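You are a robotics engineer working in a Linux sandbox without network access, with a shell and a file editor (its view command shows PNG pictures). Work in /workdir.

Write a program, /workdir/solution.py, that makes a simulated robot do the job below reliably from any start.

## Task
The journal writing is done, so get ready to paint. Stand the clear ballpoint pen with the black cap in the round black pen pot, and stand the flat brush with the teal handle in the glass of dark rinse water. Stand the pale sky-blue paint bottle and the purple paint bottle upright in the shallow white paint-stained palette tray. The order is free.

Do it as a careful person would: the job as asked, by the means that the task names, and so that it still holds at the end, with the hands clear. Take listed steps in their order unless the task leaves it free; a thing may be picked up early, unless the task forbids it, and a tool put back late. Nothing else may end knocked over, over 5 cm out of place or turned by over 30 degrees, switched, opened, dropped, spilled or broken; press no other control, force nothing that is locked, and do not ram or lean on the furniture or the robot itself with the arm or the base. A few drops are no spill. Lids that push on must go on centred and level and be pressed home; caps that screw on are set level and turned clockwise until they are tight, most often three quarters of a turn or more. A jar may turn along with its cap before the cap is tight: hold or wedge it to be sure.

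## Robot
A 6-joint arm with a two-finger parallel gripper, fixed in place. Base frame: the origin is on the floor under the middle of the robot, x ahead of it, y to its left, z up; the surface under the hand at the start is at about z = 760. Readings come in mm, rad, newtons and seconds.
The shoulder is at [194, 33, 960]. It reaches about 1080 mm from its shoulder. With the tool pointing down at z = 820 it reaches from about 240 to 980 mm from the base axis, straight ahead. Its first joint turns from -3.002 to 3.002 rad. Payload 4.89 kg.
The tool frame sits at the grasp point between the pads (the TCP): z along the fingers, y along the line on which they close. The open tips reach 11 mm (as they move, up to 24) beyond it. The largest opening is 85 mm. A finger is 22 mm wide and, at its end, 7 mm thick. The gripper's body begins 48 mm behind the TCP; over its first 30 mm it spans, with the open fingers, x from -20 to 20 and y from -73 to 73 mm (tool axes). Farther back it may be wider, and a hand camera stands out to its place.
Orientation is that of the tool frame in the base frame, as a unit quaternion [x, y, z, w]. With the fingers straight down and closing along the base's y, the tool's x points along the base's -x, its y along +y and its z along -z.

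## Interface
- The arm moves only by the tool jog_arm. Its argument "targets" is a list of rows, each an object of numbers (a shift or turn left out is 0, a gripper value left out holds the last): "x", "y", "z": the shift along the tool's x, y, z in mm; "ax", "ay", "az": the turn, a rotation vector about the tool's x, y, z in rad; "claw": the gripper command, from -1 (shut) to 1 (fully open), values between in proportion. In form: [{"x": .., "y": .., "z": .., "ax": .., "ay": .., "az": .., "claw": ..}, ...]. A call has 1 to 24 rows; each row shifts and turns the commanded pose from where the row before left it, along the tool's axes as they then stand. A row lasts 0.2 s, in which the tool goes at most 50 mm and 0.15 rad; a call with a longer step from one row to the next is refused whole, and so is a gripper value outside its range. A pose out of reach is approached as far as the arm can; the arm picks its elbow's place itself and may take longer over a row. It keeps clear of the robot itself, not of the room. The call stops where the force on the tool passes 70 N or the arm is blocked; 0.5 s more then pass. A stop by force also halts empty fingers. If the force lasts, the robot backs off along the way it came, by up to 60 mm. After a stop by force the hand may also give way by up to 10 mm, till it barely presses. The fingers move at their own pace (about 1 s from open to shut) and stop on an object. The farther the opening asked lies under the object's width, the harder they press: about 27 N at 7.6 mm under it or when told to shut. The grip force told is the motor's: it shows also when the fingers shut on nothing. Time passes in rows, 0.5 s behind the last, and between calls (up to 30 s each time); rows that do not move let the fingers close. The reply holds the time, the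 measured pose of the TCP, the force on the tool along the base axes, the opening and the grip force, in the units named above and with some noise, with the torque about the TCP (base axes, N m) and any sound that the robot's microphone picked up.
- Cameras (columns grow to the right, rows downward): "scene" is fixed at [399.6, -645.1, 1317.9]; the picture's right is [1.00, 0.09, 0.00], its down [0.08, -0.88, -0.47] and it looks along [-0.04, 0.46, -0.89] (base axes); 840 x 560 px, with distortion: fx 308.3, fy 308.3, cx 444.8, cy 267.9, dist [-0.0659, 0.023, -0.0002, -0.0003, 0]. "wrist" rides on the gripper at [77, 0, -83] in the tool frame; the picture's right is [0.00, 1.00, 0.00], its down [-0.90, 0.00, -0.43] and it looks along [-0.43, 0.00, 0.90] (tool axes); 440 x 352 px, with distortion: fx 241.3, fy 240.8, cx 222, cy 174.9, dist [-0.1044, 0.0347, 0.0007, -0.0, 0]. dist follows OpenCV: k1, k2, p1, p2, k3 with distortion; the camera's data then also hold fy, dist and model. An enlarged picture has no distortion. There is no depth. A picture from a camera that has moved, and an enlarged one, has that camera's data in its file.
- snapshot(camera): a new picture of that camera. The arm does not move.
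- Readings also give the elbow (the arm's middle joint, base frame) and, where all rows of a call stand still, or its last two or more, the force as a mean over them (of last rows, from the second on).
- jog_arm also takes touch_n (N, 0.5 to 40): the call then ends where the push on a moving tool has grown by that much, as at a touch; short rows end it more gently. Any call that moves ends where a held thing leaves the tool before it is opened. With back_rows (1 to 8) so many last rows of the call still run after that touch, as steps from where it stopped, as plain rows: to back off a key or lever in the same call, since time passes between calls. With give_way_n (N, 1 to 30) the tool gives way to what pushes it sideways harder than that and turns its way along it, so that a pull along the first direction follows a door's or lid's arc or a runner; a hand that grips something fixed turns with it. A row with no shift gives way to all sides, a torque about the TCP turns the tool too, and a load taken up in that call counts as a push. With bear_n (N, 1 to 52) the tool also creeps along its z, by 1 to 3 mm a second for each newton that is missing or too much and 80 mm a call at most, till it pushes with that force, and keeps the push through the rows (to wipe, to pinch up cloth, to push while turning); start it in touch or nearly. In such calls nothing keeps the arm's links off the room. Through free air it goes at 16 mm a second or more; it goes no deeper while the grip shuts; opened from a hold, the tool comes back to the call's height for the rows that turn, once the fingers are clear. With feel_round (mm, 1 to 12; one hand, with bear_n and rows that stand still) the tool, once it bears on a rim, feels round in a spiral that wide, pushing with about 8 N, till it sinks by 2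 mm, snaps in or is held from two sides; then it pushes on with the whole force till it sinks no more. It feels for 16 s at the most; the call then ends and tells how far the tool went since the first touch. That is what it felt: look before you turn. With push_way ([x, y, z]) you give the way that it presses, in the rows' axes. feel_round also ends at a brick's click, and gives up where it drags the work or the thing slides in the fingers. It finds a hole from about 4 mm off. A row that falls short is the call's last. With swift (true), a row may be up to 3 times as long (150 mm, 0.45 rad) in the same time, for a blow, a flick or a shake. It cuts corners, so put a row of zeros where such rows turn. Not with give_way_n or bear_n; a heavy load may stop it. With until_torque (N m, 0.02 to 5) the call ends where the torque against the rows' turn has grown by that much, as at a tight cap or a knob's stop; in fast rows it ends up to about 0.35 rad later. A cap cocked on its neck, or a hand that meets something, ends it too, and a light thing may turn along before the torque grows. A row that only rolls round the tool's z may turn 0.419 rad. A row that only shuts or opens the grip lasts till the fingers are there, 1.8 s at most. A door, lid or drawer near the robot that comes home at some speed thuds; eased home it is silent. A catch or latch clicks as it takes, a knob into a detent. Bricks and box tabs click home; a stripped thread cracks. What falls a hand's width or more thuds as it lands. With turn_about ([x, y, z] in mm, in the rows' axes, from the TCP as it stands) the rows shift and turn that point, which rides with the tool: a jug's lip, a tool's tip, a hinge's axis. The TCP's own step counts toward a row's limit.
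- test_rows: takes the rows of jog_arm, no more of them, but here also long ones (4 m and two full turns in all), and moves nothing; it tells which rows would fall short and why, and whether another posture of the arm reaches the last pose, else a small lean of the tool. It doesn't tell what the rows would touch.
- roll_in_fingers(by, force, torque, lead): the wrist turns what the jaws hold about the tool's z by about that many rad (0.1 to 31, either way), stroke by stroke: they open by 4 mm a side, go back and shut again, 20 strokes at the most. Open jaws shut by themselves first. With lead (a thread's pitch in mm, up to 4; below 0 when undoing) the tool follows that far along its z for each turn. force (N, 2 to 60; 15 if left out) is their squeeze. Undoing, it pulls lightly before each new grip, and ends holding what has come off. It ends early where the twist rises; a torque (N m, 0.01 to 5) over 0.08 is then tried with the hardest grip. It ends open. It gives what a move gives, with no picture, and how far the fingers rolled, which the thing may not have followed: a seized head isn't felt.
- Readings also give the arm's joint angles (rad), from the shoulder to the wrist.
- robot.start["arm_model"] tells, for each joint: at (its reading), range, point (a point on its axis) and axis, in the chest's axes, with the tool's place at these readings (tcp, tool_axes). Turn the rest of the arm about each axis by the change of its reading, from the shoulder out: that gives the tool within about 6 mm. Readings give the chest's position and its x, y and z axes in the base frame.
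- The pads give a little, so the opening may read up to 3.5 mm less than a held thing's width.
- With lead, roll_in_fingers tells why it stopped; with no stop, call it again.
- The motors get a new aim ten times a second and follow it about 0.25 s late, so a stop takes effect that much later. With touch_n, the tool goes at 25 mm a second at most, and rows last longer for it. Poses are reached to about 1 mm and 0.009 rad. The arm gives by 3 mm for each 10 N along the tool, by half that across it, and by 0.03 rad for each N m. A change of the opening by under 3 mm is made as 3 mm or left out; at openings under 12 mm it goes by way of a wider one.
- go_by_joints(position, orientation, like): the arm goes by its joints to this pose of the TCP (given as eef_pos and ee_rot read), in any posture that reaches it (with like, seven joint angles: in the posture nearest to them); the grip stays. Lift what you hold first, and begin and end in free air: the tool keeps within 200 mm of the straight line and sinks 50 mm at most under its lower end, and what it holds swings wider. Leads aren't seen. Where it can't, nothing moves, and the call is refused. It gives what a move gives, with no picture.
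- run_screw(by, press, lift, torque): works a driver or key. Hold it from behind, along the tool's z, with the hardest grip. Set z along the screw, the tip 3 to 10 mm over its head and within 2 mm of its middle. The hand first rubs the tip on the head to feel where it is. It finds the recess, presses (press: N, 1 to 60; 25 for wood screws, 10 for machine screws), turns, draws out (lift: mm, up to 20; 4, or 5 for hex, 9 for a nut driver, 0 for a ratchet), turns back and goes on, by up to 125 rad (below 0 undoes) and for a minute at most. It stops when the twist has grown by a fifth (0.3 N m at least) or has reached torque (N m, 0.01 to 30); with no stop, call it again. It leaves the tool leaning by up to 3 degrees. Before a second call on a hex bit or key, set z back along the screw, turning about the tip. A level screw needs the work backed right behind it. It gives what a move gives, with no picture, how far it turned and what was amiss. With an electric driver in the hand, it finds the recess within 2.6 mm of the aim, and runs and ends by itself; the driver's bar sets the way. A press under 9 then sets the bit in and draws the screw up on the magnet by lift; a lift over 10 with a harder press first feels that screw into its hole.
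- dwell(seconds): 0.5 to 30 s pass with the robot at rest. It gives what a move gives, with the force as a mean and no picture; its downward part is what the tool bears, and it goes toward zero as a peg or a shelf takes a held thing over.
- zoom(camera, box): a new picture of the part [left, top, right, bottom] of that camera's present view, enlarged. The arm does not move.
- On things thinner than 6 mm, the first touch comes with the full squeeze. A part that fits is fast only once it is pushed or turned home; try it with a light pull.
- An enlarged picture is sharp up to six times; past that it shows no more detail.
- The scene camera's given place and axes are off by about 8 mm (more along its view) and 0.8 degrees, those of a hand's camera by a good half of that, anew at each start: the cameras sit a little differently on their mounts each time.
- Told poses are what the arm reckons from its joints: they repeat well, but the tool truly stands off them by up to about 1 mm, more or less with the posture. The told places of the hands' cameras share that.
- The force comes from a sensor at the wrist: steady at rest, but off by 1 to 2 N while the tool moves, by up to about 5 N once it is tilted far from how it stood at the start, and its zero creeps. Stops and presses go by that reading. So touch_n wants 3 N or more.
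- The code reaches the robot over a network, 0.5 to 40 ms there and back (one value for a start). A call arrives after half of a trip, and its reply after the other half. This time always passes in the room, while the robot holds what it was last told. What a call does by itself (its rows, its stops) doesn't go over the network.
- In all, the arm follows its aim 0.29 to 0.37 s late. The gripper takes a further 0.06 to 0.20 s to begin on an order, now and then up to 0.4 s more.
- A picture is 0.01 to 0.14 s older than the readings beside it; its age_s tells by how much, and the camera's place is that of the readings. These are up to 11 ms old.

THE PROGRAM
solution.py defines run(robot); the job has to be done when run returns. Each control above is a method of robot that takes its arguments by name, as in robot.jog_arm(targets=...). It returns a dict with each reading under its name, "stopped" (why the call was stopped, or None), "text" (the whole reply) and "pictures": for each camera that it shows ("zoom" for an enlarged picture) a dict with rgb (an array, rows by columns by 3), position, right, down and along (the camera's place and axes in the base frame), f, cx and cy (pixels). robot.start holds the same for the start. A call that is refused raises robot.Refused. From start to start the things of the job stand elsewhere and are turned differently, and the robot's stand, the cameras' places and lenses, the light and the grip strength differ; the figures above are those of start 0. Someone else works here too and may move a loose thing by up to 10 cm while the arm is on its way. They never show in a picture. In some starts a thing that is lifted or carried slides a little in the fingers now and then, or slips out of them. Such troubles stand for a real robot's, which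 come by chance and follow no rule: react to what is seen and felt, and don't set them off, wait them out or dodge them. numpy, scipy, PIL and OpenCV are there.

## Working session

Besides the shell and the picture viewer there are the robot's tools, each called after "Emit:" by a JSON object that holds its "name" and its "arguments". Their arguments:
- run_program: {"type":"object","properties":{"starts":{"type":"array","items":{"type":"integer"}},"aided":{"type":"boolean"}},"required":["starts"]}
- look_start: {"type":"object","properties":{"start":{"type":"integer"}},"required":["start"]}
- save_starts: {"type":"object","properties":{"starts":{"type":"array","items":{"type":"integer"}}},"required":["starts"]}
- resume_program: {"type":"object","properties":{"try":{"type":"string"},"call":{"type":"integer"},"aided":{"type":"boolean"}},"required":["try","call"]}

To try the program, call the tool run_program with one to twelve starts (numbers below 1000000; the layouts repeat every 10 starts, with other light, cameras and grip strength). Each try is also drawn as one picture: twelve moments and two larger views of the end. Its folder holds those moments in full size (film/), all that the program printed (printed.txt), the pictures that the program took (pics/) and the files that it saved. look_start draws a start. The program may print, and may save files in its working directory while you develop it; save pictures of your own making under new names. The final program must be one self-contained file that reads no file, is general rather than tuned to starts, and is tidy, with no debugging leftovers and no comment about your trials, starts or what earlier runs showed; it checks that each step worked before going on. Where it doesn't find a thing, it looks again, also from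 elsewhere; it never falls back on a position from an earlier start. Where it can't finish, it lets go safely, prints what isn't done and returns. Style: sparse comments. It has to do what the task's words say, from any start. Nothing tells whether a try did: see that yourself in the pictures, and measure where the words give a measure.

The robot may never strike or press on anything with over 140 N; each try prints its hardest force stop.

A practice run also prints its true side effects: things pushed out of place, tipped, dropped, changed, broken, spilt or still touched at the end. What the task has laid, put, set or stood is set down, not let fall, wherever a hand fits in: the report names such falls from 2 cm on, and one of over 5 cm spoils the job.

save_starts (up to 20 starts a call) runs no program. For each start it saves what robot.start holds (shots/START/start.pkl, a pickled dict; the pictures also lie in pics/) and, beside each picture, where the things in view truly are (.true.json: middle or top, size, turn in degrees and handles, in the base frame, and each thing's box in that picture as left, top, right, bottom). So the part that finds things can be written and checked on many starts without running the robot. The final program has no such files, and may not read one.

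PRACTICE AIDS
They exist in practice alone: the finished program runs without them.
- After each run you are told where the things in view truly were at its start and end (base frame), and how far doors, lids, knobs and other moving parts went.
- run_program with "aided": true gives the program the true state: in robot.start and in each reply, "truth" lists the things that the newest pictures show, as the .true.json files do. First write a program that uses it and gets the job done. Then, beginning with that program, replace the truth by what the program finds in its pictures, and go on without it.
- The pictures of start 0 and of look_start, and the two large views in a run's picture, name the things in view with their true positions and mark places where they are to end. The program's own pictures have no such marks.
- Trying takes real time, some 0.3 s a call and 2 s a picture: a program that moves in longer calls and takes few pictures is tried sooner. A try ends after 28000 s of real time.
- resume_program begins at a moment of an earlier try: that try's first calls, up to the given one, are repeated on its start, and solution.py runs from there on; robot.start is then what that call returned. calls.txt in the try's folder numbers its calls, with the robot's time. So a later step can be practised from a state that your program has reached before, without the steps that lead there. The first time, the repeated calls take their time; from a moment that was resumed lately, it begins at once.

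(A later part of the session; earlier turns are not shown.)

Emit:
{"name": "run_program", "arguments": {"starts": [400,401,402,403,404,405,406,407,408,409]}}

```text
start 400: the program ran to its end; ended at 366 s after 254 calls; force stops 0; side effects: none; picture: runs/042_start400/film.png
truly, at the start (base frame, mm): ballpoint pen middle [363.0, -661.0, 768.0], turned -175.0 degrees; pen pot middle [161.0, -467.0, 809.0], turned -179.0 degrees; flat brush middle [14.0, -586.0, 765.0], turned 49.0 degrees; rinse glass middle [424.0, -341.0, 800.0], turned 29.0 degrees; paint bottle middle [867.0, -438.0, 807.0], turned 37.0 degrees; palette tray top [606.0, -57.0, 764.0], turned -112.0 degrees; paint bottle middle [869.0, -473.0, 807.0], turned -73.0 degrees; palette tray middle [606.0, -57.0, 769.0], turned -112.0 degrees; pebble picture offcut middle [718.0, -202.0, 764.0], its own corners [[713.0, -180.0, 764.0], [700.0, -189.0, 764.0], [723.0, -223.0, 763.0], [736.0, -214.0, 764.0]], 100% lying open
truly, at the end (base frame, mm): ballpoint pen middle [156.0, -471.0, 823.0], turned -116.0 degrees; pen pot middle [161.0, -467.0, 809.0], turned -179.0 degrees; flat brush middle [452.0, -324.0, 845.0], turned -142.0 degrees; rinse glass middle [424.0, -341.0, 800.0], turned 29.0 degrees; paint bottle middle [621.0, -22.0, 808.0], turned 63.0 degrees; paint bottle middle [593.0, -92.0, 808.0], turned 54.0 degrees; pen cap middle [128.0, -499.0, 879.0], turned -116.0 degrees; paint towel middle [333.0, -798.0, 774.0], its own corners [[364.0, -690.0, 766.0], [353.0, -693.0, 772.0], [343.0, -685.0, 776.0], [368.0, -695.0, 783.0]], 27% lying open; kraft art board middle [125.0, -839.0, 761.0], turned -42.0 degrees
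truly, parts that move: journal front pages turns from 0 (shut) to 183 (open) degrees: 180.8 at the start, 180.8 to 180.8 on the way, 180.8 at the end; blue paint flip lid turns from 0 (shut) to 150 (open) degrees: -0 at the start, -0 to 0.7 on the way, -0 at the end; pink clip jaw turns from 0 (shut) to 34 (open) degrees: 11.9 at the start, 11.9 to 11.9 on the way, 11.9 at the end; pink paint flip lid turns from 0 (shut) to 150 (open) degrees: -0 at the start, -0 to -0 on the way, -0 at the end; purple paint flip lid turns from 0 (shut) to 150 (open) degrees: -0 at the start, -0 to -0 on the way, -0 at the end; written journal page turns from 0 (shut) to 181 (open) degrees: -0 at the start, -0 to -0 on the way, -0 at the end; stamp case lid turns from 0 (shut) to 175 (open) degrees: -0 at the start, -0 to -0 on the way, -0 at the end; blank journal page turns from 0 (shut) to 181 (open) degrees: -0 at the start, -0 to -0 on the way, -0 at the end
Done: the pen, the brush and both bottles are in their places.

start 401: the program ran to its end; ended at 397 s after 277 calls; force stops 0; side effects: none; picture: runs/042_start401/film.png
truly, at the start (base frame, mm): ballpoint pen middle [327.0, -697.0, 768.0], turned -175.0 degrees; pen pot middle [45.0, -702.0, 809.0], turned -79.0 degrees; flat brush middle [148.0, -469.0, 765.0], turned -25.0 degrees; rinse glass middle [385.0, -358.0, 800.0], turned -10.0 degrees; paint bottle middle [832.0, -474.0, 807.0], turned 37.0 degrees; palette tray top [574.0, -59.0, 764.0], turned 139.0 degrees; paint bottle middle [833.0, -508.0, 807.0], turned -73.0 degrees; palette tray middle [574.0, -59.0, 769.0], turned 139.0 degrees; pebble picture offcut middle [683.0, -237.0, 764.0], its own corners [[678.0, -216.0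, 764.0], [665.0, -225.0, 764.0], [687.0, -258.0, 763.0], [700.0, -249.0, 764.0]], 100% lying open; cream paper sheet middle [746.0, -233.0, 763.0], its own corners [[741.0, -137.0, 763.0], [651.0, -216.0, 763.0], [750.0, -329.0, 763.0], [840.0, -250.0, 763.0]], 100% lying open
truly, at the end (base frame, mm): ballpoint pen middle [39.0, -700.0, 822.0], turned 154.0 degrees; pen pot middle [45.0, -702.0, 809.0], turned -79.0 degrees; flat brush middle [407.0, -380.0, 845.0], turned 132.0 degrees; rinse glass middle [385.0, -358.0, 800.0], turned -10.0 degrees; paint bottle middle [603.0, -84.0, 808.0], turned 59.0 degrees; palette tray top [574.0, -59.0, 764.0], turned 139.0 degrees; paint bottle middle [545.0, -34.0, 808.0], turned -35.0 degrees; pen cap middle [2.0, -685.0, 878.0], turned 154.0 degrees; kraft art board middle [90.0, -875.0, 761.0], turned -42.0 degrees; paint towel middle [297.0, -834.0, 774.0], its own corners [[329.0, -726.0, 766.0], [318.0, -728.0, 772.0], [307.0, -720.0, 776.0], [332.0, -731.0, 783.0]], 27% lying open; wooden stamp middle [-11.0, -1008.0, 773.0], turned -138.0 degrees; wooden stamp middle [42.0, -1061.0, 773.0], turned -131.0 degrees
truly, parts that move: blue paint flip lid turns from 0 (shut) to 150 (open) degrees: -0 at the start, -0 to -0 on the way, -0 at the end; pink paint flip lid turns from 0 (shut) to 150 (open) degrees: -0 at the start, -0 to -0 on the way, -0 at the end; pink clip jaw turns from 0 (shut) to 34 (open) degrees: 11.9 at the start, 11.9 to 11.9 on the way, 11.9 at the end; purple paint flip lid turns from 0 (shut) to 150 (open) degrees: -0 at the start, -0 to -0 on the way, -0 at the end; journal front pages turns from 0 (shut) to 183 (open) degrees: 180.8 at the start, 180.8 to 180.8 on the way, 180.8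 at the end; written journal page turns from 0 (shut) to 181 (open) degrees: -0 at the start, -0 to -0 on the way, -0 at the end; stamp case lid turns from 0 (shut) to 175 (open) degrees: -0 at the start, -0 to -0 on the way, -0 at the end
the brush has shifted in the fingers
the brush has shifted in the fingers
Done: the pen, the brush and both bottles are in their places.

start 402: the program ran to its end; ended at 378 s after 280 calls; force stops 0; side effects: none; picture: runs/042_start402/film.png
truly, at the start (base frame, mm): ballpoint pen middle [724.0, -261.0, 768.0], turned -130.0 degrees; pen pot middle [455.0, -536.0, 809.0], turned 73.0 degrees; flat brush middle [494.0, -277.0, 765.0], turned -173.0 degrees; rinse glass middle [417.0, -156.0, 800.0], turned 94.0 degrees; paint bottle middle [923.0, 253.0, 807.0], turned 82.0 degrees; palette tray top [449.0, 186.0, 764.0], turned -106.0 degrees; paint bottle middle [948.0, 230.0, 807.0], turned -28.0 degrees; palette tray middle [449.0, 186.0, 769.0], turned -106.0 degrees; pebble picture offcut middle [650.0, 315.0, 764.0], its own corners [[632.0, 327.0, 764.0], [629.0, 311.0, 764.0], [668.0, 303.0, 763.0], [671.0, 319.0, 764.0]], 100% lying open
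truly, at the end (base frame, mm): ballpoint pen middle [449.0, -533.0, 823.0], turned 179.0 degrees; pen pot middle [455.0, -536.0, 809.0], turned 73.0 degrees; flat brush middle [441.0, -134.0, 844.0], turned -132.0 degrees; rinse glass middle [417.0, -156.0, 800.0], turned 93.0 degrees; paint bottle middle [464.0, 229.0, 808.0], turned 163.0 degrees; paint bottle middle [439.0, 149.0, 808.0], turned 89.0 degrees; pen cap middle [409.0, -530.0, 878.0], turned 179.0 degrees; kraft art board middle [682.0, -555.0, 761.0], turned 3.0 degrees; wooden stamp middle [705.0, -720.0, 773.0], turned -93.0 degrees; wooden stamp middle [780.0, -720.0, 773.0], turned -86.0 degrees; paint towel middle [800.0, -379.0, 774.0], its own corners [[746.0, -281.0, 766.0], [740.0, -290.0, 772.0], [727.0, -292.0, 776.0], [752.0, -282.0, 783.0]], 27% lying open
truly, parts that move: journal front pages turns from 0 (shut) to 183 (open) degrees: 180.8 at the start, 180.8 to 180.8 on the way, 180.8 at the end; blue paint flip lid turns from 0 (shut) to 150 (open) degrees: -0 at the start, -0 to 0.5 on the way, -0 at the end; purple paint flip lid turns from 0 (shut) to 150 (open) degrees: -0 at the start, -0 to 0.1 on the way, 0 at the end; pink paint flip lid turns from 0 (shut) to 150 (open) degrees: -0 at the start, -0 to -0 on the way, -0 at the end; pink clip jaw turns from 0 (shut) to 34 (open) degrees: 11.9 at the start, 11.9 to 11.9 on the way, 11.9 at the end; written journal page turns from 0 (shut) to 181 (open) degrees: -0 at the start, -0 to -0 on the way, -0 at the end; stamp case lid turns from 0 (shut) to 175 (open) degrees: -0 at the start, -0 to -0 on the way, -0 at the end; blank journal page turns from 0 (shut) to 181 (open) degrees: -0 at the start, -0 to -0 on the way,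 -0 at the end
the brush slipped out of the fingers; looking for it
the pen has shifted in the fingers
Done: the pen, the brush and both bottles are in their places.

start 403: the program ran to its end; ended at 371 s after 260 calls; force stops 0; side effects: none; picture: runs/042_start403/film.png
truly, at the start (base frame, mm): ballpoint pen middle [674.0, -311.0, 768.0], turned -130.0 degrees; pen pot middle [538.0, -468.0, 811.0], turned 95.0 degrees; flat brush middle [337.0, -472.0, 765.0], turned 104.0 degrees; rinse glass middle [511.0, -118.0, 800.0], turned 74.0 degrees; paint bottle middle [873.0, 203.0, 807.0], turned 82.0 degrees; palette tray top [382.0, 81.0, 764.0], turned 79.0 degrees; paint bottle middle [899.0, 180.0, 807.0], turned -28.0 degrees; pen cap middle [631.0, -365.0, 769.0], turned -130.0 degrees; written journal page middle [812.0, -189.0, 775.0], turned to -0.0 degrees (shut 0.0, open 181.0); journal front pages middle [747.0, -71.0, 771.0], turned to 180.8 degrees (shut 0.0, open 183.0); art journal middle [815.0, -189.0, 769.0], turned -61.0 degrees; paint towel middle [750.0, -429.0, 774.0], its own corners [[695.0, -331.0, 766.0], [690.0, -340.0, 772.0], [677.0, -342.0, 776.0], [702.0, -332.0, 783.0]], 27% lying open
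truly, at the end (base frame, mm): ballpoint pen middle [530.0, -465.0, 824.0], turned -101.0 degrees; pen pot middle [538.0, -468.0, 811.0], turned 95.0 degrees; flat brush middle [525.0, -90.0, 845.0], turned -119.0 degrees; rinse glass middle [511.0, -118.0, 800.0], turned 74.0 degrees; paint bottle middle [390.0, 117.0, 808.0], turned 60.0 degrees; paint bottle middle [375.0, 45.0, 808.0], turned -76.0 degrees; pen cap middle [490.0, -475.0, 878.0], turned -101.0 degrees; kraft art board middle [632.0, -605.0, 761.0], turned 3.0 degrees; paint towel middle [750.0, -429.0, 774.0], its own corners [[695.0, -331.0, 766.0], [690.0, -340.0, 772.0], [677.0, -342.0, 776.0], [702.0, -332.0, 783.0]], 27% lying open; wooden stamp middle [655.0, -770.0, 773.0], turned -93.0 degrees; wooden stamp middle [730.0, -770.0, 773.0], turned -86.0 degrees; heat tool switch middle [898.0, -638.0, 812.0], slid to 0.0 (shut 0.0, open 12.0); heat tool middle [874.0, -650.0, 784.0], turned -152.0 degrees
truly, parts that move: written journal page turns from 0 (shut) to 181 (open) degrees: -0 at the start, -0 to -0 on the way, -0 at the end; journal front pages turns from 0 (shut) to 183 (open) degrees: 180.8 at the start, 180.8 to 180.8 on the way, 180.8 at the end; pink clip jaw turns from 0 (shut) to 34 (open) degrees: 11.9 at the start, 11.9 to 11.9 on the way, 11.9 at the end; blue paint flip lid turns from 0 (shut) to 150 (open) degrees: -0 at the start, -0 to 0.9 on the way, -0 at the end; purple paint flip lid turns from 0 (shut) to 150 (open) degrees: -0 at the start, -0 to -0 on the way, -0 at the end; pink paint flip lid turns from 0 (shut) to 150 (open) degrees: -0 at the start, -0 to -0 on the way, -0 at the end; blank journal page turns from 0 (shut) to 181 (open) degrees: -0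 at the start, -0 to -0 on the way, -0 at the end; stamp case lid turns from 0 (shut) to 175 (open) degrees: -0 at the start, -0 to -0 on the way, -0 at the end
Done: the pen, the brush and both bottles are in their places.

start 404: the program ran to its end; ended at 374 s after 256 calls; force stops 0; side effects: none; picture: runs/042_start404/film.png
truly, at the start (base frame, mm): ballpoint pen middle [363.0, -661.0, 768.0], turned -175.0 degrees; pen pot middle [87.0, -699.0, 809.0], turned 104.0 degrees; flat brush middle [81.0, -558.0, 765.0], turned 49.0 degrees; rinse glass middle [270.0, -349.0, 800.0], turned 21.0 degrees; paint bottle middle [867.0, -438.0, 807.0], turned 37.0 degrees; palette tray top [625.0, -34.0, 764.0], turned -84.0 degrees; paint bottle middle [869.0, -473.0, 807.0], turned -73.0 degrees
truly, at the end (base frame, mm): ballpoint pen middle [83.0, -695.0, 822.0], turned 145.0 degrees; pen pot middle [87.0, -699.0, 809.0], turned 104.0 degrees; flat brush middle [297.0, -333.0, 844.0], turned -148.0 degrees; rinse glass middle [270.0, -349.0, 800.0], turned 21.0 degrees; paint bottle middle [630.0, -69.0, 808.0], turned 50.0 degrees; palette tray top [625.0, -34.0, 764.0], turned -84.0 degrees; paint bottle middle [621.0, 9.0, 808.0], turned -40.0 degrees; pen cap middle [46.0, -680.0, 878.0], turned 145.0 degrees; kraft art board middle [125.0, -839.0, 761.0], turned -42.0 degrees; paint towel middle [333.0, -798.0, 774.0], its own corners [[364.0, -690.0, 766.0], [353.0, -693.0, 772.0], [343.0, -685.0, 776.0], [368.0, -695.0, 783.0]], 27% lying open
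truly, parts that move: journal front pages turns from 0 (shut) to 183 (open) degrees: 180.8 at the start, 180.8 to 180.8 on the way, 180.8 at the end; blue paint flip lid turns from 0 (shut) to 150 (open) degrees: -0 at the start, -0 to 0.1 on the way, -0 at the end; pink clip jaw turns from 0 (shut) to 34 (open) degrees: 11.9 at the start, 11.9 to 11.9 on the way, 11.9 at the end; pink paint flip lid turns from 0 (shut) to 150 (open) degrees: -0 at the start, -0 to -0 on the way, -0 at the end; purple paint flip lid turns from 0 (shut) to 150 (open) degrees: -0 at the start, -0 to 0.1 on the way, -0 at the end; written journal page turns from 0 (shut) to 181 (open) degrees: -0 at the start, -0 to -0 on the way, -0 at the end; blank journal page turns from 0 (shut) to 181 (open) degrees: -0 at the start, -0 to -0 on the way, -0 at the end
Done: the pen, the brush and both bottles are in their places.

start 405: the program ran to its end; ended at 357 s after 253 calls; force stops 0; side effects: none; picture: runs/042_start405/film.png
truly, at the start (base frame, mm): ballpoint pen middle [674.0, -211.0, 768.0], turned -130.0 degrees; pen pot middle [368.0, -457.0, 809.0], turned 174.0 degrees; flat brush middle [391.0, -219.0, 765.0], turned -127.0 degrees; rinse glass middle [490.0, 86.0, 800.0], turned -87.0 degrees; paint bottle middle [873.0, 303.0, 807.0], turned 82.0 degrees; palette tray top [434.0, 318.0, 764.0], turned -82.0 degrees; paint bottle middle [899.0, 280.0, 807.0], turned -28.0 degrees; journal front pages middle [748.0, 29.0, 771.0], turned to 180.8 degrees (shut 0.0, open 183.0)
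truly, at the end (base frame, mm): ballpoint pen middle [362.0, -456.0, 822.0], turned 162.0 degrees; pen pot middle [368.0, -457.0, 809.0], turned 174.0 degrees; flat brush middle [491.0, 118.0, 845.0], turned -97.0 degrees; rinse glass middle [490.0, 86.0, 800.0], turned -87.0 degrees; paint bottle middle [429.0, 357.0, 808.0], turned 130.0 degrees; palette tray top [434.0, 318.0, 764.0], turned -82.0 degrees; paint bottle middle [438.0, 280.0, 808.0], turned 85.0 degrees; pen cap middle [322.0, -452.0, 877.0], turned 162.0 degrees; kraft art board middle [632.0, -505.0, 761.0], turned 3.0 degrees; wooden stamp middle [655.0, -670.0, 773.0], turned -93.0 degrees
truly, parts that move: journal front pages turns from 0 (shut) to 183 (open) degrees: 180.8 at the start, 180.8 to 180.8 on the way, 180.8 at the end; written journal page turns from 0 (shut) to 181 (open) degrees: -0 at the start, -0 to -0 on the way, -0 at the end; blue paint flip lid turns from 0 (shut) to 150 (open) degrees: -0 at the start, -0 to 0.2 on the way, -0 at the end; pink paint flip lid turns from 0 (shut) to 150 (open) degrees: -0 at the start, -0 to -0 on the way, -0 at the end; purple paint flip lid turns from 0 (shut) to 150 (open) degrees: -0 at the start, -0 to 0.3 on the way, 0 at the end; pink clip jaw turns from 0 (shut) to 34 (open) degrees: 11.9 at the start, 11.9 to 11.9 on the way, 11.9 at the end; stamp case lid turns from 0 (shut) to 175 (open) degrees: -0 at the start, -0 to -0 on the way, -0 at the end; heat tool switch slides from 0 (shut) to 12 (open) mm: 0 at the start, 0 to 0 on the way, 0 at the end
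Done: the pen, the brush and both bottles are in their places.

start 406: the program ran to its end; ended at 480 s after 343 calls; force stops 0; side effects: none; picture: runs/042_start406/film.png
truly, at the start (base frame, mm): ballpoint pen middle [674.0, -261.0, 768.0], turned -130.0 degrees; pen pot middle [439.0, -506.0, 809.0], turned 111.0 degrees; flat brush middle [559.0, -395.0, 765.0], turned 92.0 degrees; rinse glass middle [540.0, -70.0, 800.0], turned 61.0 degrees; paint bottle middle [873.0, 253.0, 807.0], turned 82.0 degrees; palette tray top [382.0, -22.0, 764.0], turned -86.0 degrees; paint bottle middle [899.0, 230.0, 807.0], turned -28.0 degrees; palette tray middle [382.0, -22.0, 769.0], turned -86.0 degrees; pen cap middle [631.0, -315.0, 769.0], turned -130.0 degrees
truly, at the end (base frame, mm): ballpoint pen middle [433.0, -504.0, 823.0], turned -149.0 degrees; pen pot middle [439.0, -506.0, 809.0], turned 111.0 degrees; flat brush middle [520.0, -89.0, 844.0], turned 47.0 degrees; rinse glass middle [540.0, -64.0, 800.0], turned 51.0 degrees; paint bottle middle [385.0, -60.0, 808.0], turned 76.0 degrees; paint bottle middle [381.0, 15.0, 808.0], turned -20.0 degrees; pen cap middle [394.0, -508.0, 879.0], turned -149.0 degrees; kraft art board middle [632.0, -555.0, 761.0], turned 3.0 degrees; wooden stamp middle [655.0, -720.0, 773.0], turned -93.0 degrees; paint towel middle [750.0, -379.0, 774.0], its own corners [[695.0, -281.0, 766.0], [690.0, -290.0, 772.0], [677.0, -292.0, 776.0], [702.0, -282.0, 783.0]], 27% lying open; wooden stamp middle [730.0, -720.0, 773.0], turned -86.0 degrees
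truly, parts that move: journal front pages turns from 0 (shut) to 183 (open) degrees: 180.8 at the start, 180.8 to 180.8 on the way, 180.8 at the end; blue paint flip lid turns from 0 (shut) to 150 (open) degrees: -0 at the start, -0 to 0.3 on the way, -0 at the end; purple paint flip lid turns from 0 (shut) to 150 (open) degrees: -0 at the start, -0 to 0.1 on the way, 0 at the end; pink paint flip lid turns from 0 (shut) to 150 (open) degrees: -0 at the start, -0 to -0 on the way, -0 at the end; pink clip jaw turns from 0 (shut) to 34 (open) degrees: 11.9 at the start, 11.9 to 11.9 on the way, 11.9 at the end; written journal page turns from 0 (shut) to 181 (open) degrees: -0 at the start, -0 to -0 on the way, -0 at the end; stamp case lid turns from 0 (shut) to 175 (open) degrees: -0 at the start, -0 to -0 on the way, -0 at the end; heat tool switch slides from 0 (shut) to 12 (open) mm: 0 at the start, 0 to 0 on the way, 0 at the end
the purple has slid to its thin end
the brush slipped out of the fingers; looking for it
the brush has shifted in the fingers
the brush has shifted in the fingers
Done: the pen, the brush and both bottles are in their places.

start 407: the program ran to its end; ended at 361 s after 261 calls; force stops 0; side effects: none; picture: runs/042_start407/film.png
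truly, at the start (base frame, mm): ballpoint pen middle [624.0, -261.0, 768.0], turned -130.0 degrees; pen pot middle [384.0, -568.0, 809.0], turned -1.0 degrees; flat brush middle [298.0, -370.0, 765.0], turned -75.0 degrees; rinse glass middle [348.0, -79.0, 800.0], turned 60.0 degrees; paint bottle middle [823.0, 253.0, 807.0], turned 82.0 degrees; palette tray top [386.0, 229.0, 764.0], turned -82.0 degrees; paint bottle middle [849.0, 230.0, 807.0], turned -28.0 degrees; palette tray middle [386.0, 229.0, 769.0], turned -82.0 degrees; pebble picture offcut middle [550.0, 315.0, 764.0], its own corners [[532.0, 327.0, 764.0], [529.0, 311.0, 764.0], [568.0, 303.0, 763.0], [571.0, 319.0, 764.0]], 100% lying open; cream paper sheet middle [592.0, 362.0, 763.0], its own corners [[521.0, 427.0, 763.0], [514.0, 307.0, 763.0], [663.0, 298.0, 763.0], [671.0, 418.0, 763.0]], 100% lying open; night picture middle [605.0, 359.0, 764.0], its own corners [[585.0, 393.0, 764.0], [575.0, 334.0, 764.0], [624.0, 325.0, 764.0], [635.0, 384.0, 764.0]], 100% lying open; tree picture middle [647.0, 342.0, 765.0], its own corners [[672.0, 411.0, 764.0], [573.0, 335.0, 764.0], [622.0, 272.0, 763.0], [721.0, 348.0, 766.0]], 100% lying open
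truly, at the end (base frame, mm): ballpoint pen middle [379.0, -567.0, 822.0], turned 152.0 degrees; pen pot middle [384.0, -568.0, 809.0], turned -1.0 degrees; flat brush middle [330.0, -106.0, 845.0], turned 51.0 degrees; rinse glass middle [348.0, -79.0, 800.0], turned 60.0 degrees; paint bottle middle [390.0, 193.0, 808.0], turned 40.0 degrees; palette tray top [386.0, 229.0, 764.0], turned -82.0 degrees; paint bottle middle [382.0, 271.0, 808.0], turned -49.0 degrees; pen cap middle [338.0, -566.0, 878.0], turned 152.0 degrees; kraft art board middle [582.0, -555.0, 761.0], turned 3.0 degrees; wooden stamp middle [605.0, -720.0, 773.0], turned -93.0 degrees; wooden stamp middle [680.0, -720.0, 773.0], turned -86.0 degrees; wooden stamp middle [655.0, -790.0, 773.0], turned -84.0 degrees; paint towel middle [700.0, -379.0, 774.0], its own corners [[645.0, -281.0, 766.0], [640.0, -290.0, 772.0], [627.0, -292.0, 776.0], [652.0, -282.0, 783.0]], 27% lying open
truly, parts that move: journal front pages turns from 0 (shut) to 183 (open) degrees: 180.8 at the start, 180.8 to 180.8 on the way, 180.8 at the end; written journal page turns from 0 (shut) to 181 (open) degrees: -0 at the start, -0 to -0 on the way, -0 at the end; pink clip jaw turns from 0 (shut) to 34 (open) degrees: 11.9 at the start, 11.9 to 11.9 on the way, 11.9 at the end; blue paint flip lid turns from 0 (shut) to 150 (open) degrees: -0 at the start, -0 to 0.3 on the way, -0 at the end; purple paint flip lid turns from 0 (shut) to 150 (open) degrees: -0 at the start, -0 to 0.5 on the way, -0 at the end; pink paint flip lid turns from 0 (shut) to 150 (open) degrees: -0 at the start, -0 to -0 on the way, -0 at the end; stamp case lid turns from 0 (shut) to 175 (open) degrees: -0 at the start, -0 to -0 on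 the way, -0 at the end; heat tool switch slides from 0 (shut) to 12 (open) mm: 0 at the start, 0 to 0 on the way, 0 at the end
Done: the pen, the brush and both bottles are in their places.

start 408: the program ran to its end; ended at 371 s after 273 calls; force stops 0; side effects: none; picture: runs/042_start408/film.png
truly, at the start (base frame, mm): ballpoint pen middle [674.0, -311.0, 768.0], turned -130.0 degrees; pen pot middle [367.0, -571.0, 809.0], turned 104.0 degrees; flat brush middle [386.0, -468.0, 765.0], turned 168.0 degrees; rinse glass middle [487.0, -127.0, 800.0], turned 18.0 degrees; paint bottle middle [873.0, 203.0, 807.0], turned 82.0 degrees; palette tray top [439.0, 81.0, 764.0], turned -58.0 degrees; paint bottle middle [899.0, 180.0, 807.0], turned -28.0 degrees; pen cap middle [631.0, -365.0, 769.0], turned -130.0 degrees; journal front pages middle [747.0, -71.0, 771.0], turned to 180.8 degrees (shut 0.0, open 183.0); written journal page middle [812.0, -189.0, 775.0], turned to -0.0 degrees (shut 0.0, open 181.0); art journal middle [815.0, -189.0, 769.0], turned -61.0 degrees
truly, at the end (base frame, mm): ballpoint pen middle [361.0, -567.0, 823.0], turned -178.0 degrees; pen pot middle [367.0, -571.0, 809.0], turned 104.0 degrees; flat brush middle [493.0, -158.0, 844.0], turned 102.0 degrees; rinse glass middle [487.0, -127.0, 800.0], turned 18.0 degrees; paint bottle middle [459.0, 53.0, 808.0], turned 89.0 degrees; palette tray top [439.0, 81.0, 764.0], turned -58.0 degrees; paint bottle middle [417.0, 118.0, 808.0], turned -1.0 degrees; pen cap middle [321.0, -564.0, 878.0], turned -178.0 degrees; kraft art board middle [632.0, -605.0, 761.0], turned 3.0 degrees; wooden stamp middle [655.0, -770.0, 773.0], turned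 -93.0 degrees
truly, parts that move: journal front pages turns from 0 (shut) to 183 (open) degrees: 180.8 at the start, 180.8 to 180.8 on the way, 180.8 at the end; written journal page turns from 0 (shut) to 181 (open) degrees: -0 at the start, -0 to -0 on the way, -0 at the end; pink clip jaw turns from 0 (shut) to 34 (open) degrees: 11.9 at the start, 11.9 to 11.9 on the way, 11.9 at the end; blue paint flip lid turns from 0 (shut) to 150 (open) degrees: -0 at the start, -0 to 0.8 on the way, -0 at the end; purple paint flip lid turns from 0 (shut) to 150 (open) degrees: -0 at the start, -0 to 0.4 on the way, 0 at the end; pink paint flip lid turns from 0 (shut) to 150 (open) degrees: -0 at the start, -0 to -0 on the way, -0 at the end; blank journal page turns from 0 (shut) to 181 (open) degrees: -0 at the start, -0 to -0 on the way, -0 at the end; stamp case lid turns from 0 (shut) to 175 (open) degrees: -0 at the start, -0 to -0 on the way, -0 at the end
Done: the pen, the brush and both bottles are in their places.

start 409: the program ran to its end; ended at 376 s after 256 calls; force stops 0; side effects: none; picture: runs/042_start409/film.png
truly, at the start (base frame, mm): ballpoint pen middle [624.0, -261.0, 768.0], turned -130.0 degrees; pen pot middle [418.0, -598.0, 809.0], turned -79.0 degrees; flat brush middle [474.0, -198.0, 765.0], turned 78.0 degrees; rinse glass middle [456.0, -27.0, 800.0], turned 55.0 degrees; paint bottle middle [823.0, 253.0, 807.0], turned 82.0 degrees; palette tray top [361.0, 246.0, 764.0], turned -22.0 degrees; paint bottle middle [849.0, 230.0, 807.0], turned -28.0 degrees; palette tray middle [361.0, 246.0, 769.0], turned -22.0 degrees; journal front pages middle [697.0, -21.0, 771.0], turned to 180.8 degrees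 (shut 0.0, open 183.0)
truly, at the end (base frame, mm): ballpoint pen middle [412.0, -599.0, 822.0], turned 165.0 degrees; pen pot middle [418.0, -598.0, 809.0], turned -79.0 degrees; flat brush middle [471.0, 1.0, 844.0], turned -117.0 degrees; rinse glass middle [456.0, -27.0, 800.0], turned 55.0 degrees; paint bottle middle [407.0, 232.0, 808.0], turned 47.0 degrees; palette tray top [361.0, 246.0, 764.0], turned -22.0 degrees; paint bottle middle [325.0, 261.0, 808.0], turned -5.0 degrees; pen cap middle [372.0, -604.0, 878.0], turned 165.0 degrees; kraft art board middle [582.0, -555.0, 761.0], turned 3.0 degrees; wooden stamp middle [605.0, -720.0, 773.0], turned -93.0 degrees; wooden stamp middle [680.0, -720.0, 773.0], turned -86.0 degrees; wooden stamp middle [655.0, -790.0, 773.0], turned -84.0 degrees; paint towel middle [700.0, -379.0, 774.0], its own corners [[645.0, -281.0, 766.0], [640.0, -290.0, 772.0], [627.0, -292.0, 776.0], [652.0, -282.0, 783.0]], 27% lying open; wooden stamp middle [730.0, -790.0, 773.0], turned -98.0 degrees
truly, parts that move: journal front pages turns from 0 (shut) to 183 (open) degrees: 180.8 at the start, 180.8 to 180.8 on the way, 180.8 at the end; written journal page turns from 0 (shut) to 181 (open) degrees: -0 at the start, -0 to -0 on the way, -0 at the end; pink clip jaw turns from 0 (shut) to 34 (open) degrees: 11.9 at the start, 11.9 to 11.9 on the way, 11.9 at the end; blue paint flip lid turns from 0 (shut) to 150 (open) degrees: -0 at the start, -0 to 0.2 on the way, -0 at the end; purple paint flip lid turns from 0 (shut) to 150 (open) degrees: -0 at the start, -0 to 0.5 on the way, 0 at the end; pink paint flip lid turns from 0 (shut) to 150 (open) degrees: -0 at the start, -0 to -0 on the way, -0 at the end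; stamp case lid turns from 0 (shut) to 175 (open) degrees: -0 at the start, -0 to -0 on the way, -0 at the end; heat tool switch slides from 0 (shut) to 12 (open) mm: 0 at the start, 0 to 0 on the way, 0 at the end
the blue has slid to its thin end
Done: the pen, the brush and both bottles are in their places.
```

View /workdir/runs/042_start406/film.png

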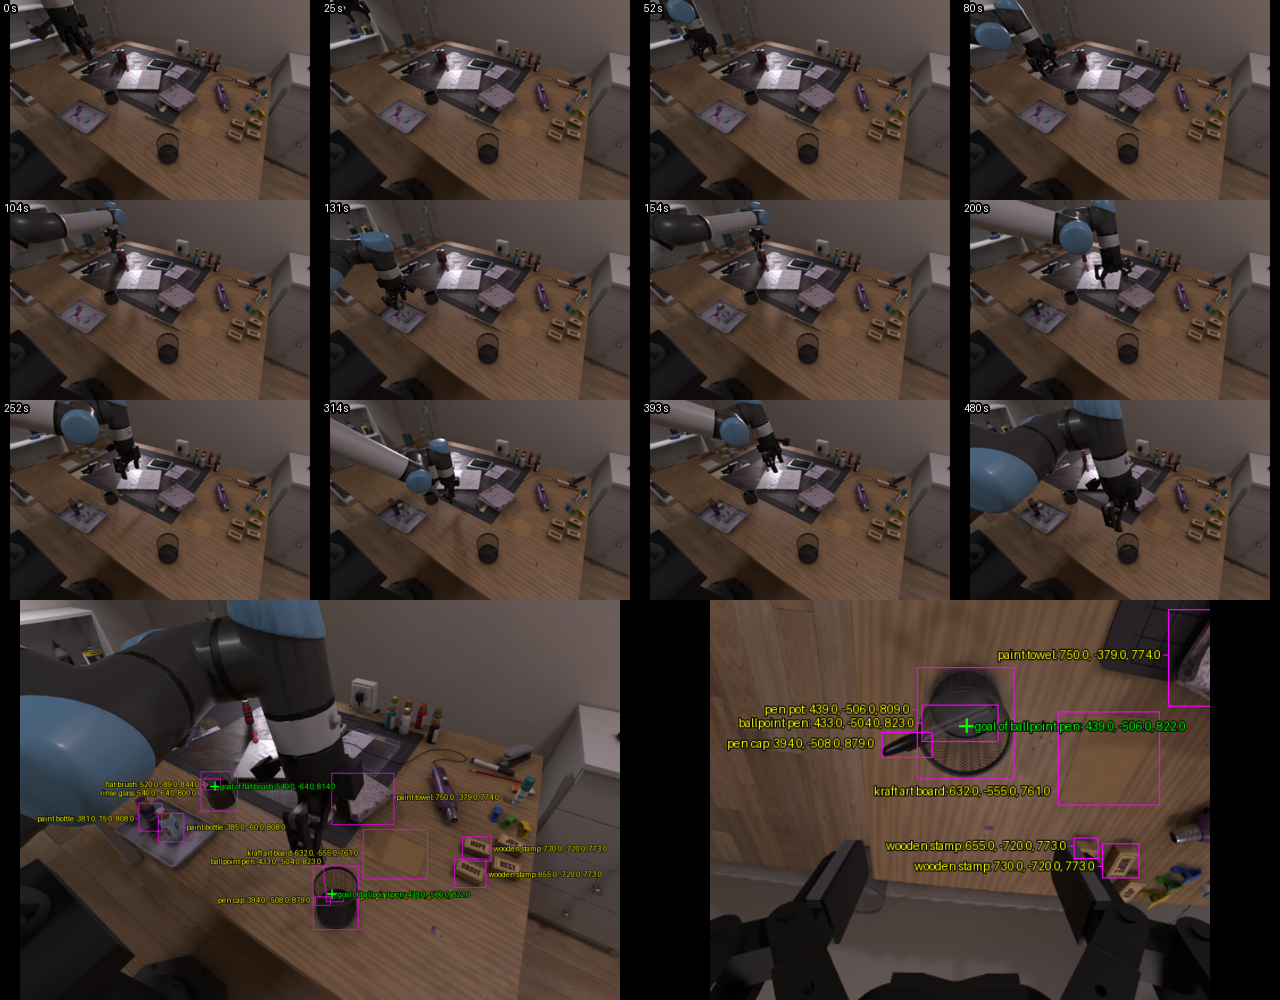

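```bash
cd /workdir/runs; ls 042_start406 042_start406/film; cat 042_start406/printed.txt; grep -n -i -E "thud|stopp|sound|left the|leaves" 042_start406/calls.txt | head -40; python -c "
from PIL import Image;import glob
for f in sorted(glob.glob('042_start406/film/*')): print(f, Image.open(f).size)"
```

```text
042_start406:
calls.txt
film
film.png
pics
printed.txt
solution.py

042_start406/film:
00_0s.png
01_25s.png
02_52s.png
03_80s.png
04_104s.png
05_131s.png
06_154s.png
07_200s.png
08_252s.png
09_314s.png
10_393s.png
11_480s.png
the purple has slid to its thin end
the brush slipped out of the fingers; looking for it
the brush has shifted in the fingers
the brush has shifted in the fingers
Done: the pen, the brush and both bottles are in their places.
042_start406/film/00_0s.png (640, 400)
042_start406/film/01_25s.png (640, 400)
042_start406/film/02_52s.png (640, 400)
042_start406/film/03_80s.png (640, 400)
042_start406/film/04_104s.png (640, 400)
042_start406/film/05_131s.png (640, 400)
042_start406/film/06_154s.png (640, 400)
042_start406/film/07_200s.png (640, 400)
042_start406/film/08_252s.png (640, 400)
042_start406/film/09_314s.png (640, 400)
042_start406/film/10_393s.png (640, 400)
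042_start406/film/11_480s.png (640, 400)
```

```bash
cd /workdir/runs; ls 042_start406/pics | tail -24; cat > /workdir/dev/endm.py <<'EOF'
import sys,glob,cv2,numpy as np
rows=[]
for run in sys.argv[2:]:
    fs=sorted(glob.glob(f'/workdir/runs/{run}/pics/*wrist.png'))[-8:]
    ims=[]
    for f in fs:
        im=cv2.imread(f)[:260,70:370]
        im=np.clip((im/255.)**0.7*255,0,255).astype(np.uint8)
        ims.append(cv2.resize(im,(225,195),interpolation=cv2.INTER_AREA))
    row=np.hstack(ims); cv2.putText(row,run[-3:],(2,16),0,0.6,(0,255,255),2); rows.append(row)
cv2.imwrite(sys.argv[1],np.vstack(rows))
EOF
python /workdir/dev/endm.py /tmp/e1.png 042_start40{0,1,2,3,4}; python /workdir/dev/endm.py /tmp/e2.png 042_start40{5,6,7,8,9}
```

```text
337_wrist.json
337_wrist.png
342_wrist.json
342_wrist.png
349_wrist.json
349_wrist.png
352_wrist.json
352_wrist.png
356_wrist.json
356_wrist.png
361_wrist.json
361_wrist.png
365_wrist.json
365_wrist.png
369_wrist.json
369_wrist.png
373_wrist.json
373_wrist.png
377_wrist.json
377_wrist.png
381_wrist.json
381_wrist.png
384_wrist.json
384_wrist.png
```

View /tmp/e1.png

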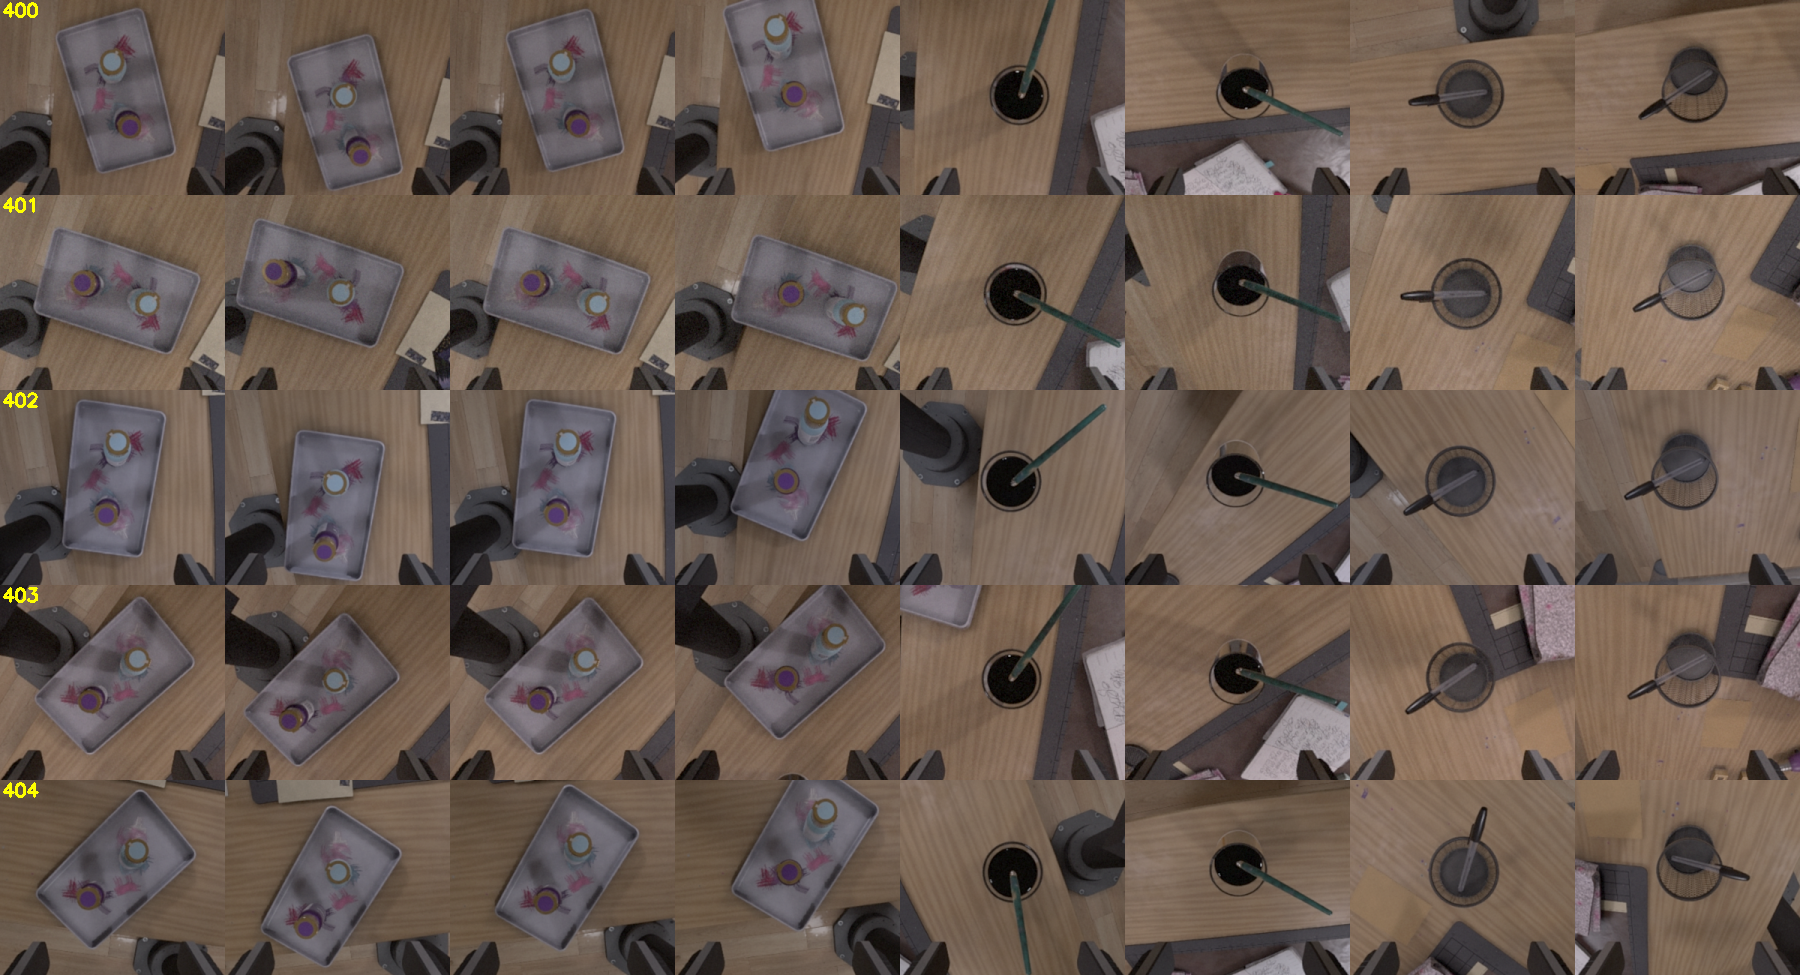

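View /tmp/e2.png

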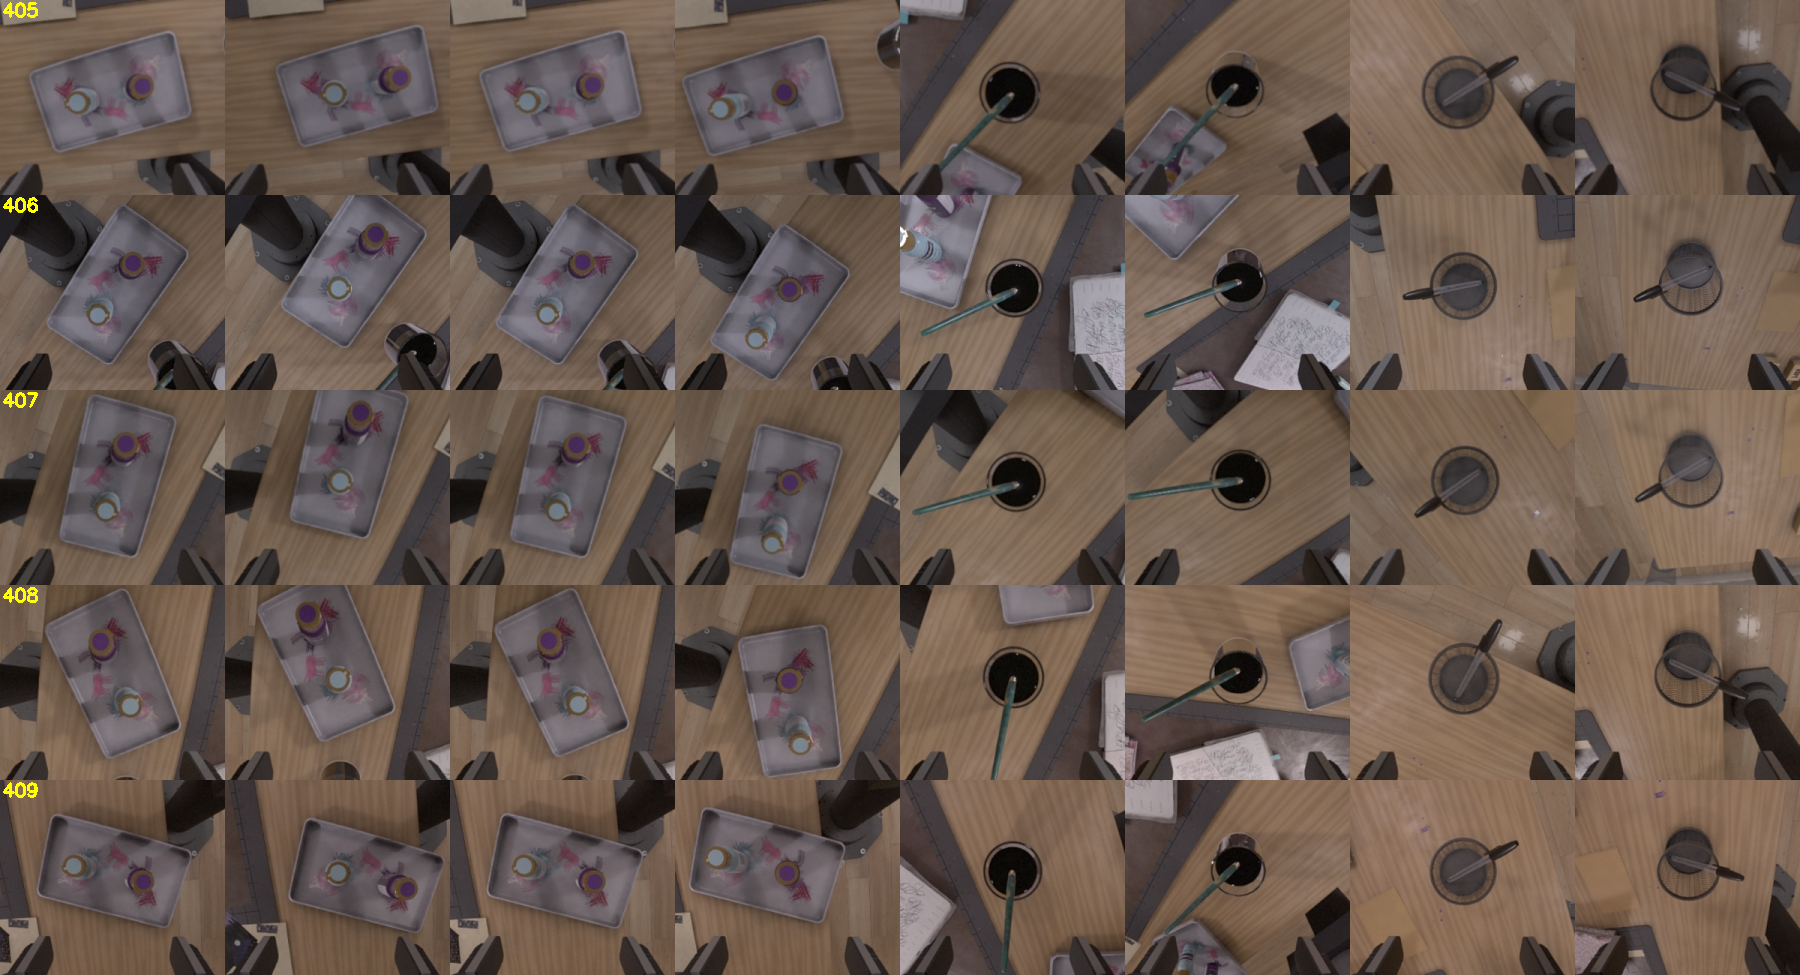

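```bash
cd /workdir/runs/042_start406; wc -l calls.txt; awk '{print}' calls.txt | cut -c1-150 | sed -n 175,300p
```

```text
343 calls.txt
175 237.8 s snapshot
176 238.8 s jog_arm
177 238.9 s test_rows
178 242.8 s jog_arm
179 243.7 s jog_arm
180 243.7 s snapshot
181 244.2 s test_rows
182 245.1 s jog_arm
183 245.9 s jog_arm
184 246.0 s snapshot
185 246.6 s test_rows
186 247.9 s jog_arm
187 248.8 s jog_arm
188 248.8 s snapshot
189 249.2 s test_rows
190 252.3 s jog_arm
191 253.2 s jog_arm
192 253.2 s snapshot
193 255.2 s jog_arm
194 256.1 s jog_arm
195 256.1 s snapshot
196 258.3 s jog_arm
197 259.2 s jog_arm
198 259.2 s snapshot
199 259.3 s test_rows
200 264.6 s jog_arm
201 265.5 s jog_arm
202 265.5 s snapshot
203 267.1 s test_rows
204 269.0 s jog_arm
205 269.9 s jog_arm
206 269.9 s snapshot
207 275.9 s jog_arm
208 278.2 s jog_arm
209 279.1 s jog_arm
210 279.1 s snapshot
211 282.9 s jog_arm
212 283.9 s jog_arm
213 283.9 s snapshot
214 286.0 s jog_arm
215 286.9 s jog_arm
216 286.9 s snapshot
217 288.9 s jog_arm
218 289.8 s jog_arm
219 289.8 s snapshot
220 293.4 s jog_arm
221 294.3 s jog_arm
222 294.3 s snapshot
223 297.9 s jog_arm
224 298.8 s jog_arm
225 298.8 s snapshot
226 300.8 s jog_arm
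227 301.7 s jog_arm
228 301.7 s snapshot
229 307.3 s jog_arm
230 308.2 s jog_arm
231 308.2 s snapshot
232 309.8 s jog_arm
233 313.1 s jog_arm
234 314.0 s jog_arm
235 314.0 s snapshot
236 315.8 s jog_arm
237 318.6 s jog_arm
238 319.5 s jog_arm
239 321.2 s jog_arm
240 322.7 s jog_arm
241 322.8 s test_rows
242 325.7 s jog_arm
243 326.6 s jog_arm
244 326.6 s snapshot
245 327.0 s test_rows
246 330.1 s jog_arm
247 331.0 s jog_arm
248 331.0 s snapshot
249 334.4 s jog_arm
250 335.2 s jog_arm
251 335.3 s snapshot
252 337.7 s jog_arm
253 338.6 s jog_arm
254 338.6 s snapshot
255 341.4 s jog_arm
256 343.9 s jog_arm
257 344.8 s jog_arm
258 344.9 s snapshot
259 350.2 s jog_arm
260 351.1 s jog_arm
261 352.4 s jog_arm
262 353.8 s jog_arm
263 353.9 s test_rows
264 357.2 s jog_arm
265 358.1 s jog_arm
266 358.1 s snapshot
267 358.6 s test_rows
268 364.1 s jog_arm
269 367.6 s jog_arm
270 368.5 s jog_arm
271 368.5 s snapshot
272 371.1 s jog_arm
273 372.0 s jog_arm
274 372.0 s snapshot
275 392.9 s jog_arm
276 393.8 s jog_arm
277 393.8 s snapshot
278 400.1 s jog_arm
279 403.0 s jog_arm
280 403.9 s jog_arm
281 403.9 s snapshot
282 405.6 s jog_arm
283 408.8 s jog_arm
284 409.7 s jog_arm
285 409.8 s snapshot
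286 411.5 s jog_arm
287 414.5 s jog_arm
288 415.4 s jog_arm
289 416.9 s jog_arm
290 418.4 s jog_arm
291 423.4 s jog_arm
292 424.2 s jog_arm
293 424.3 s snapshot
294 424.5 s test_rows
295 428.2 s jog_arm
296 429.1 s jog_arm
297 429.1 s snapshot
298 432.3 s jog_arm
299 435.8 s jog_arm
300 436.7 s jog_arm
```

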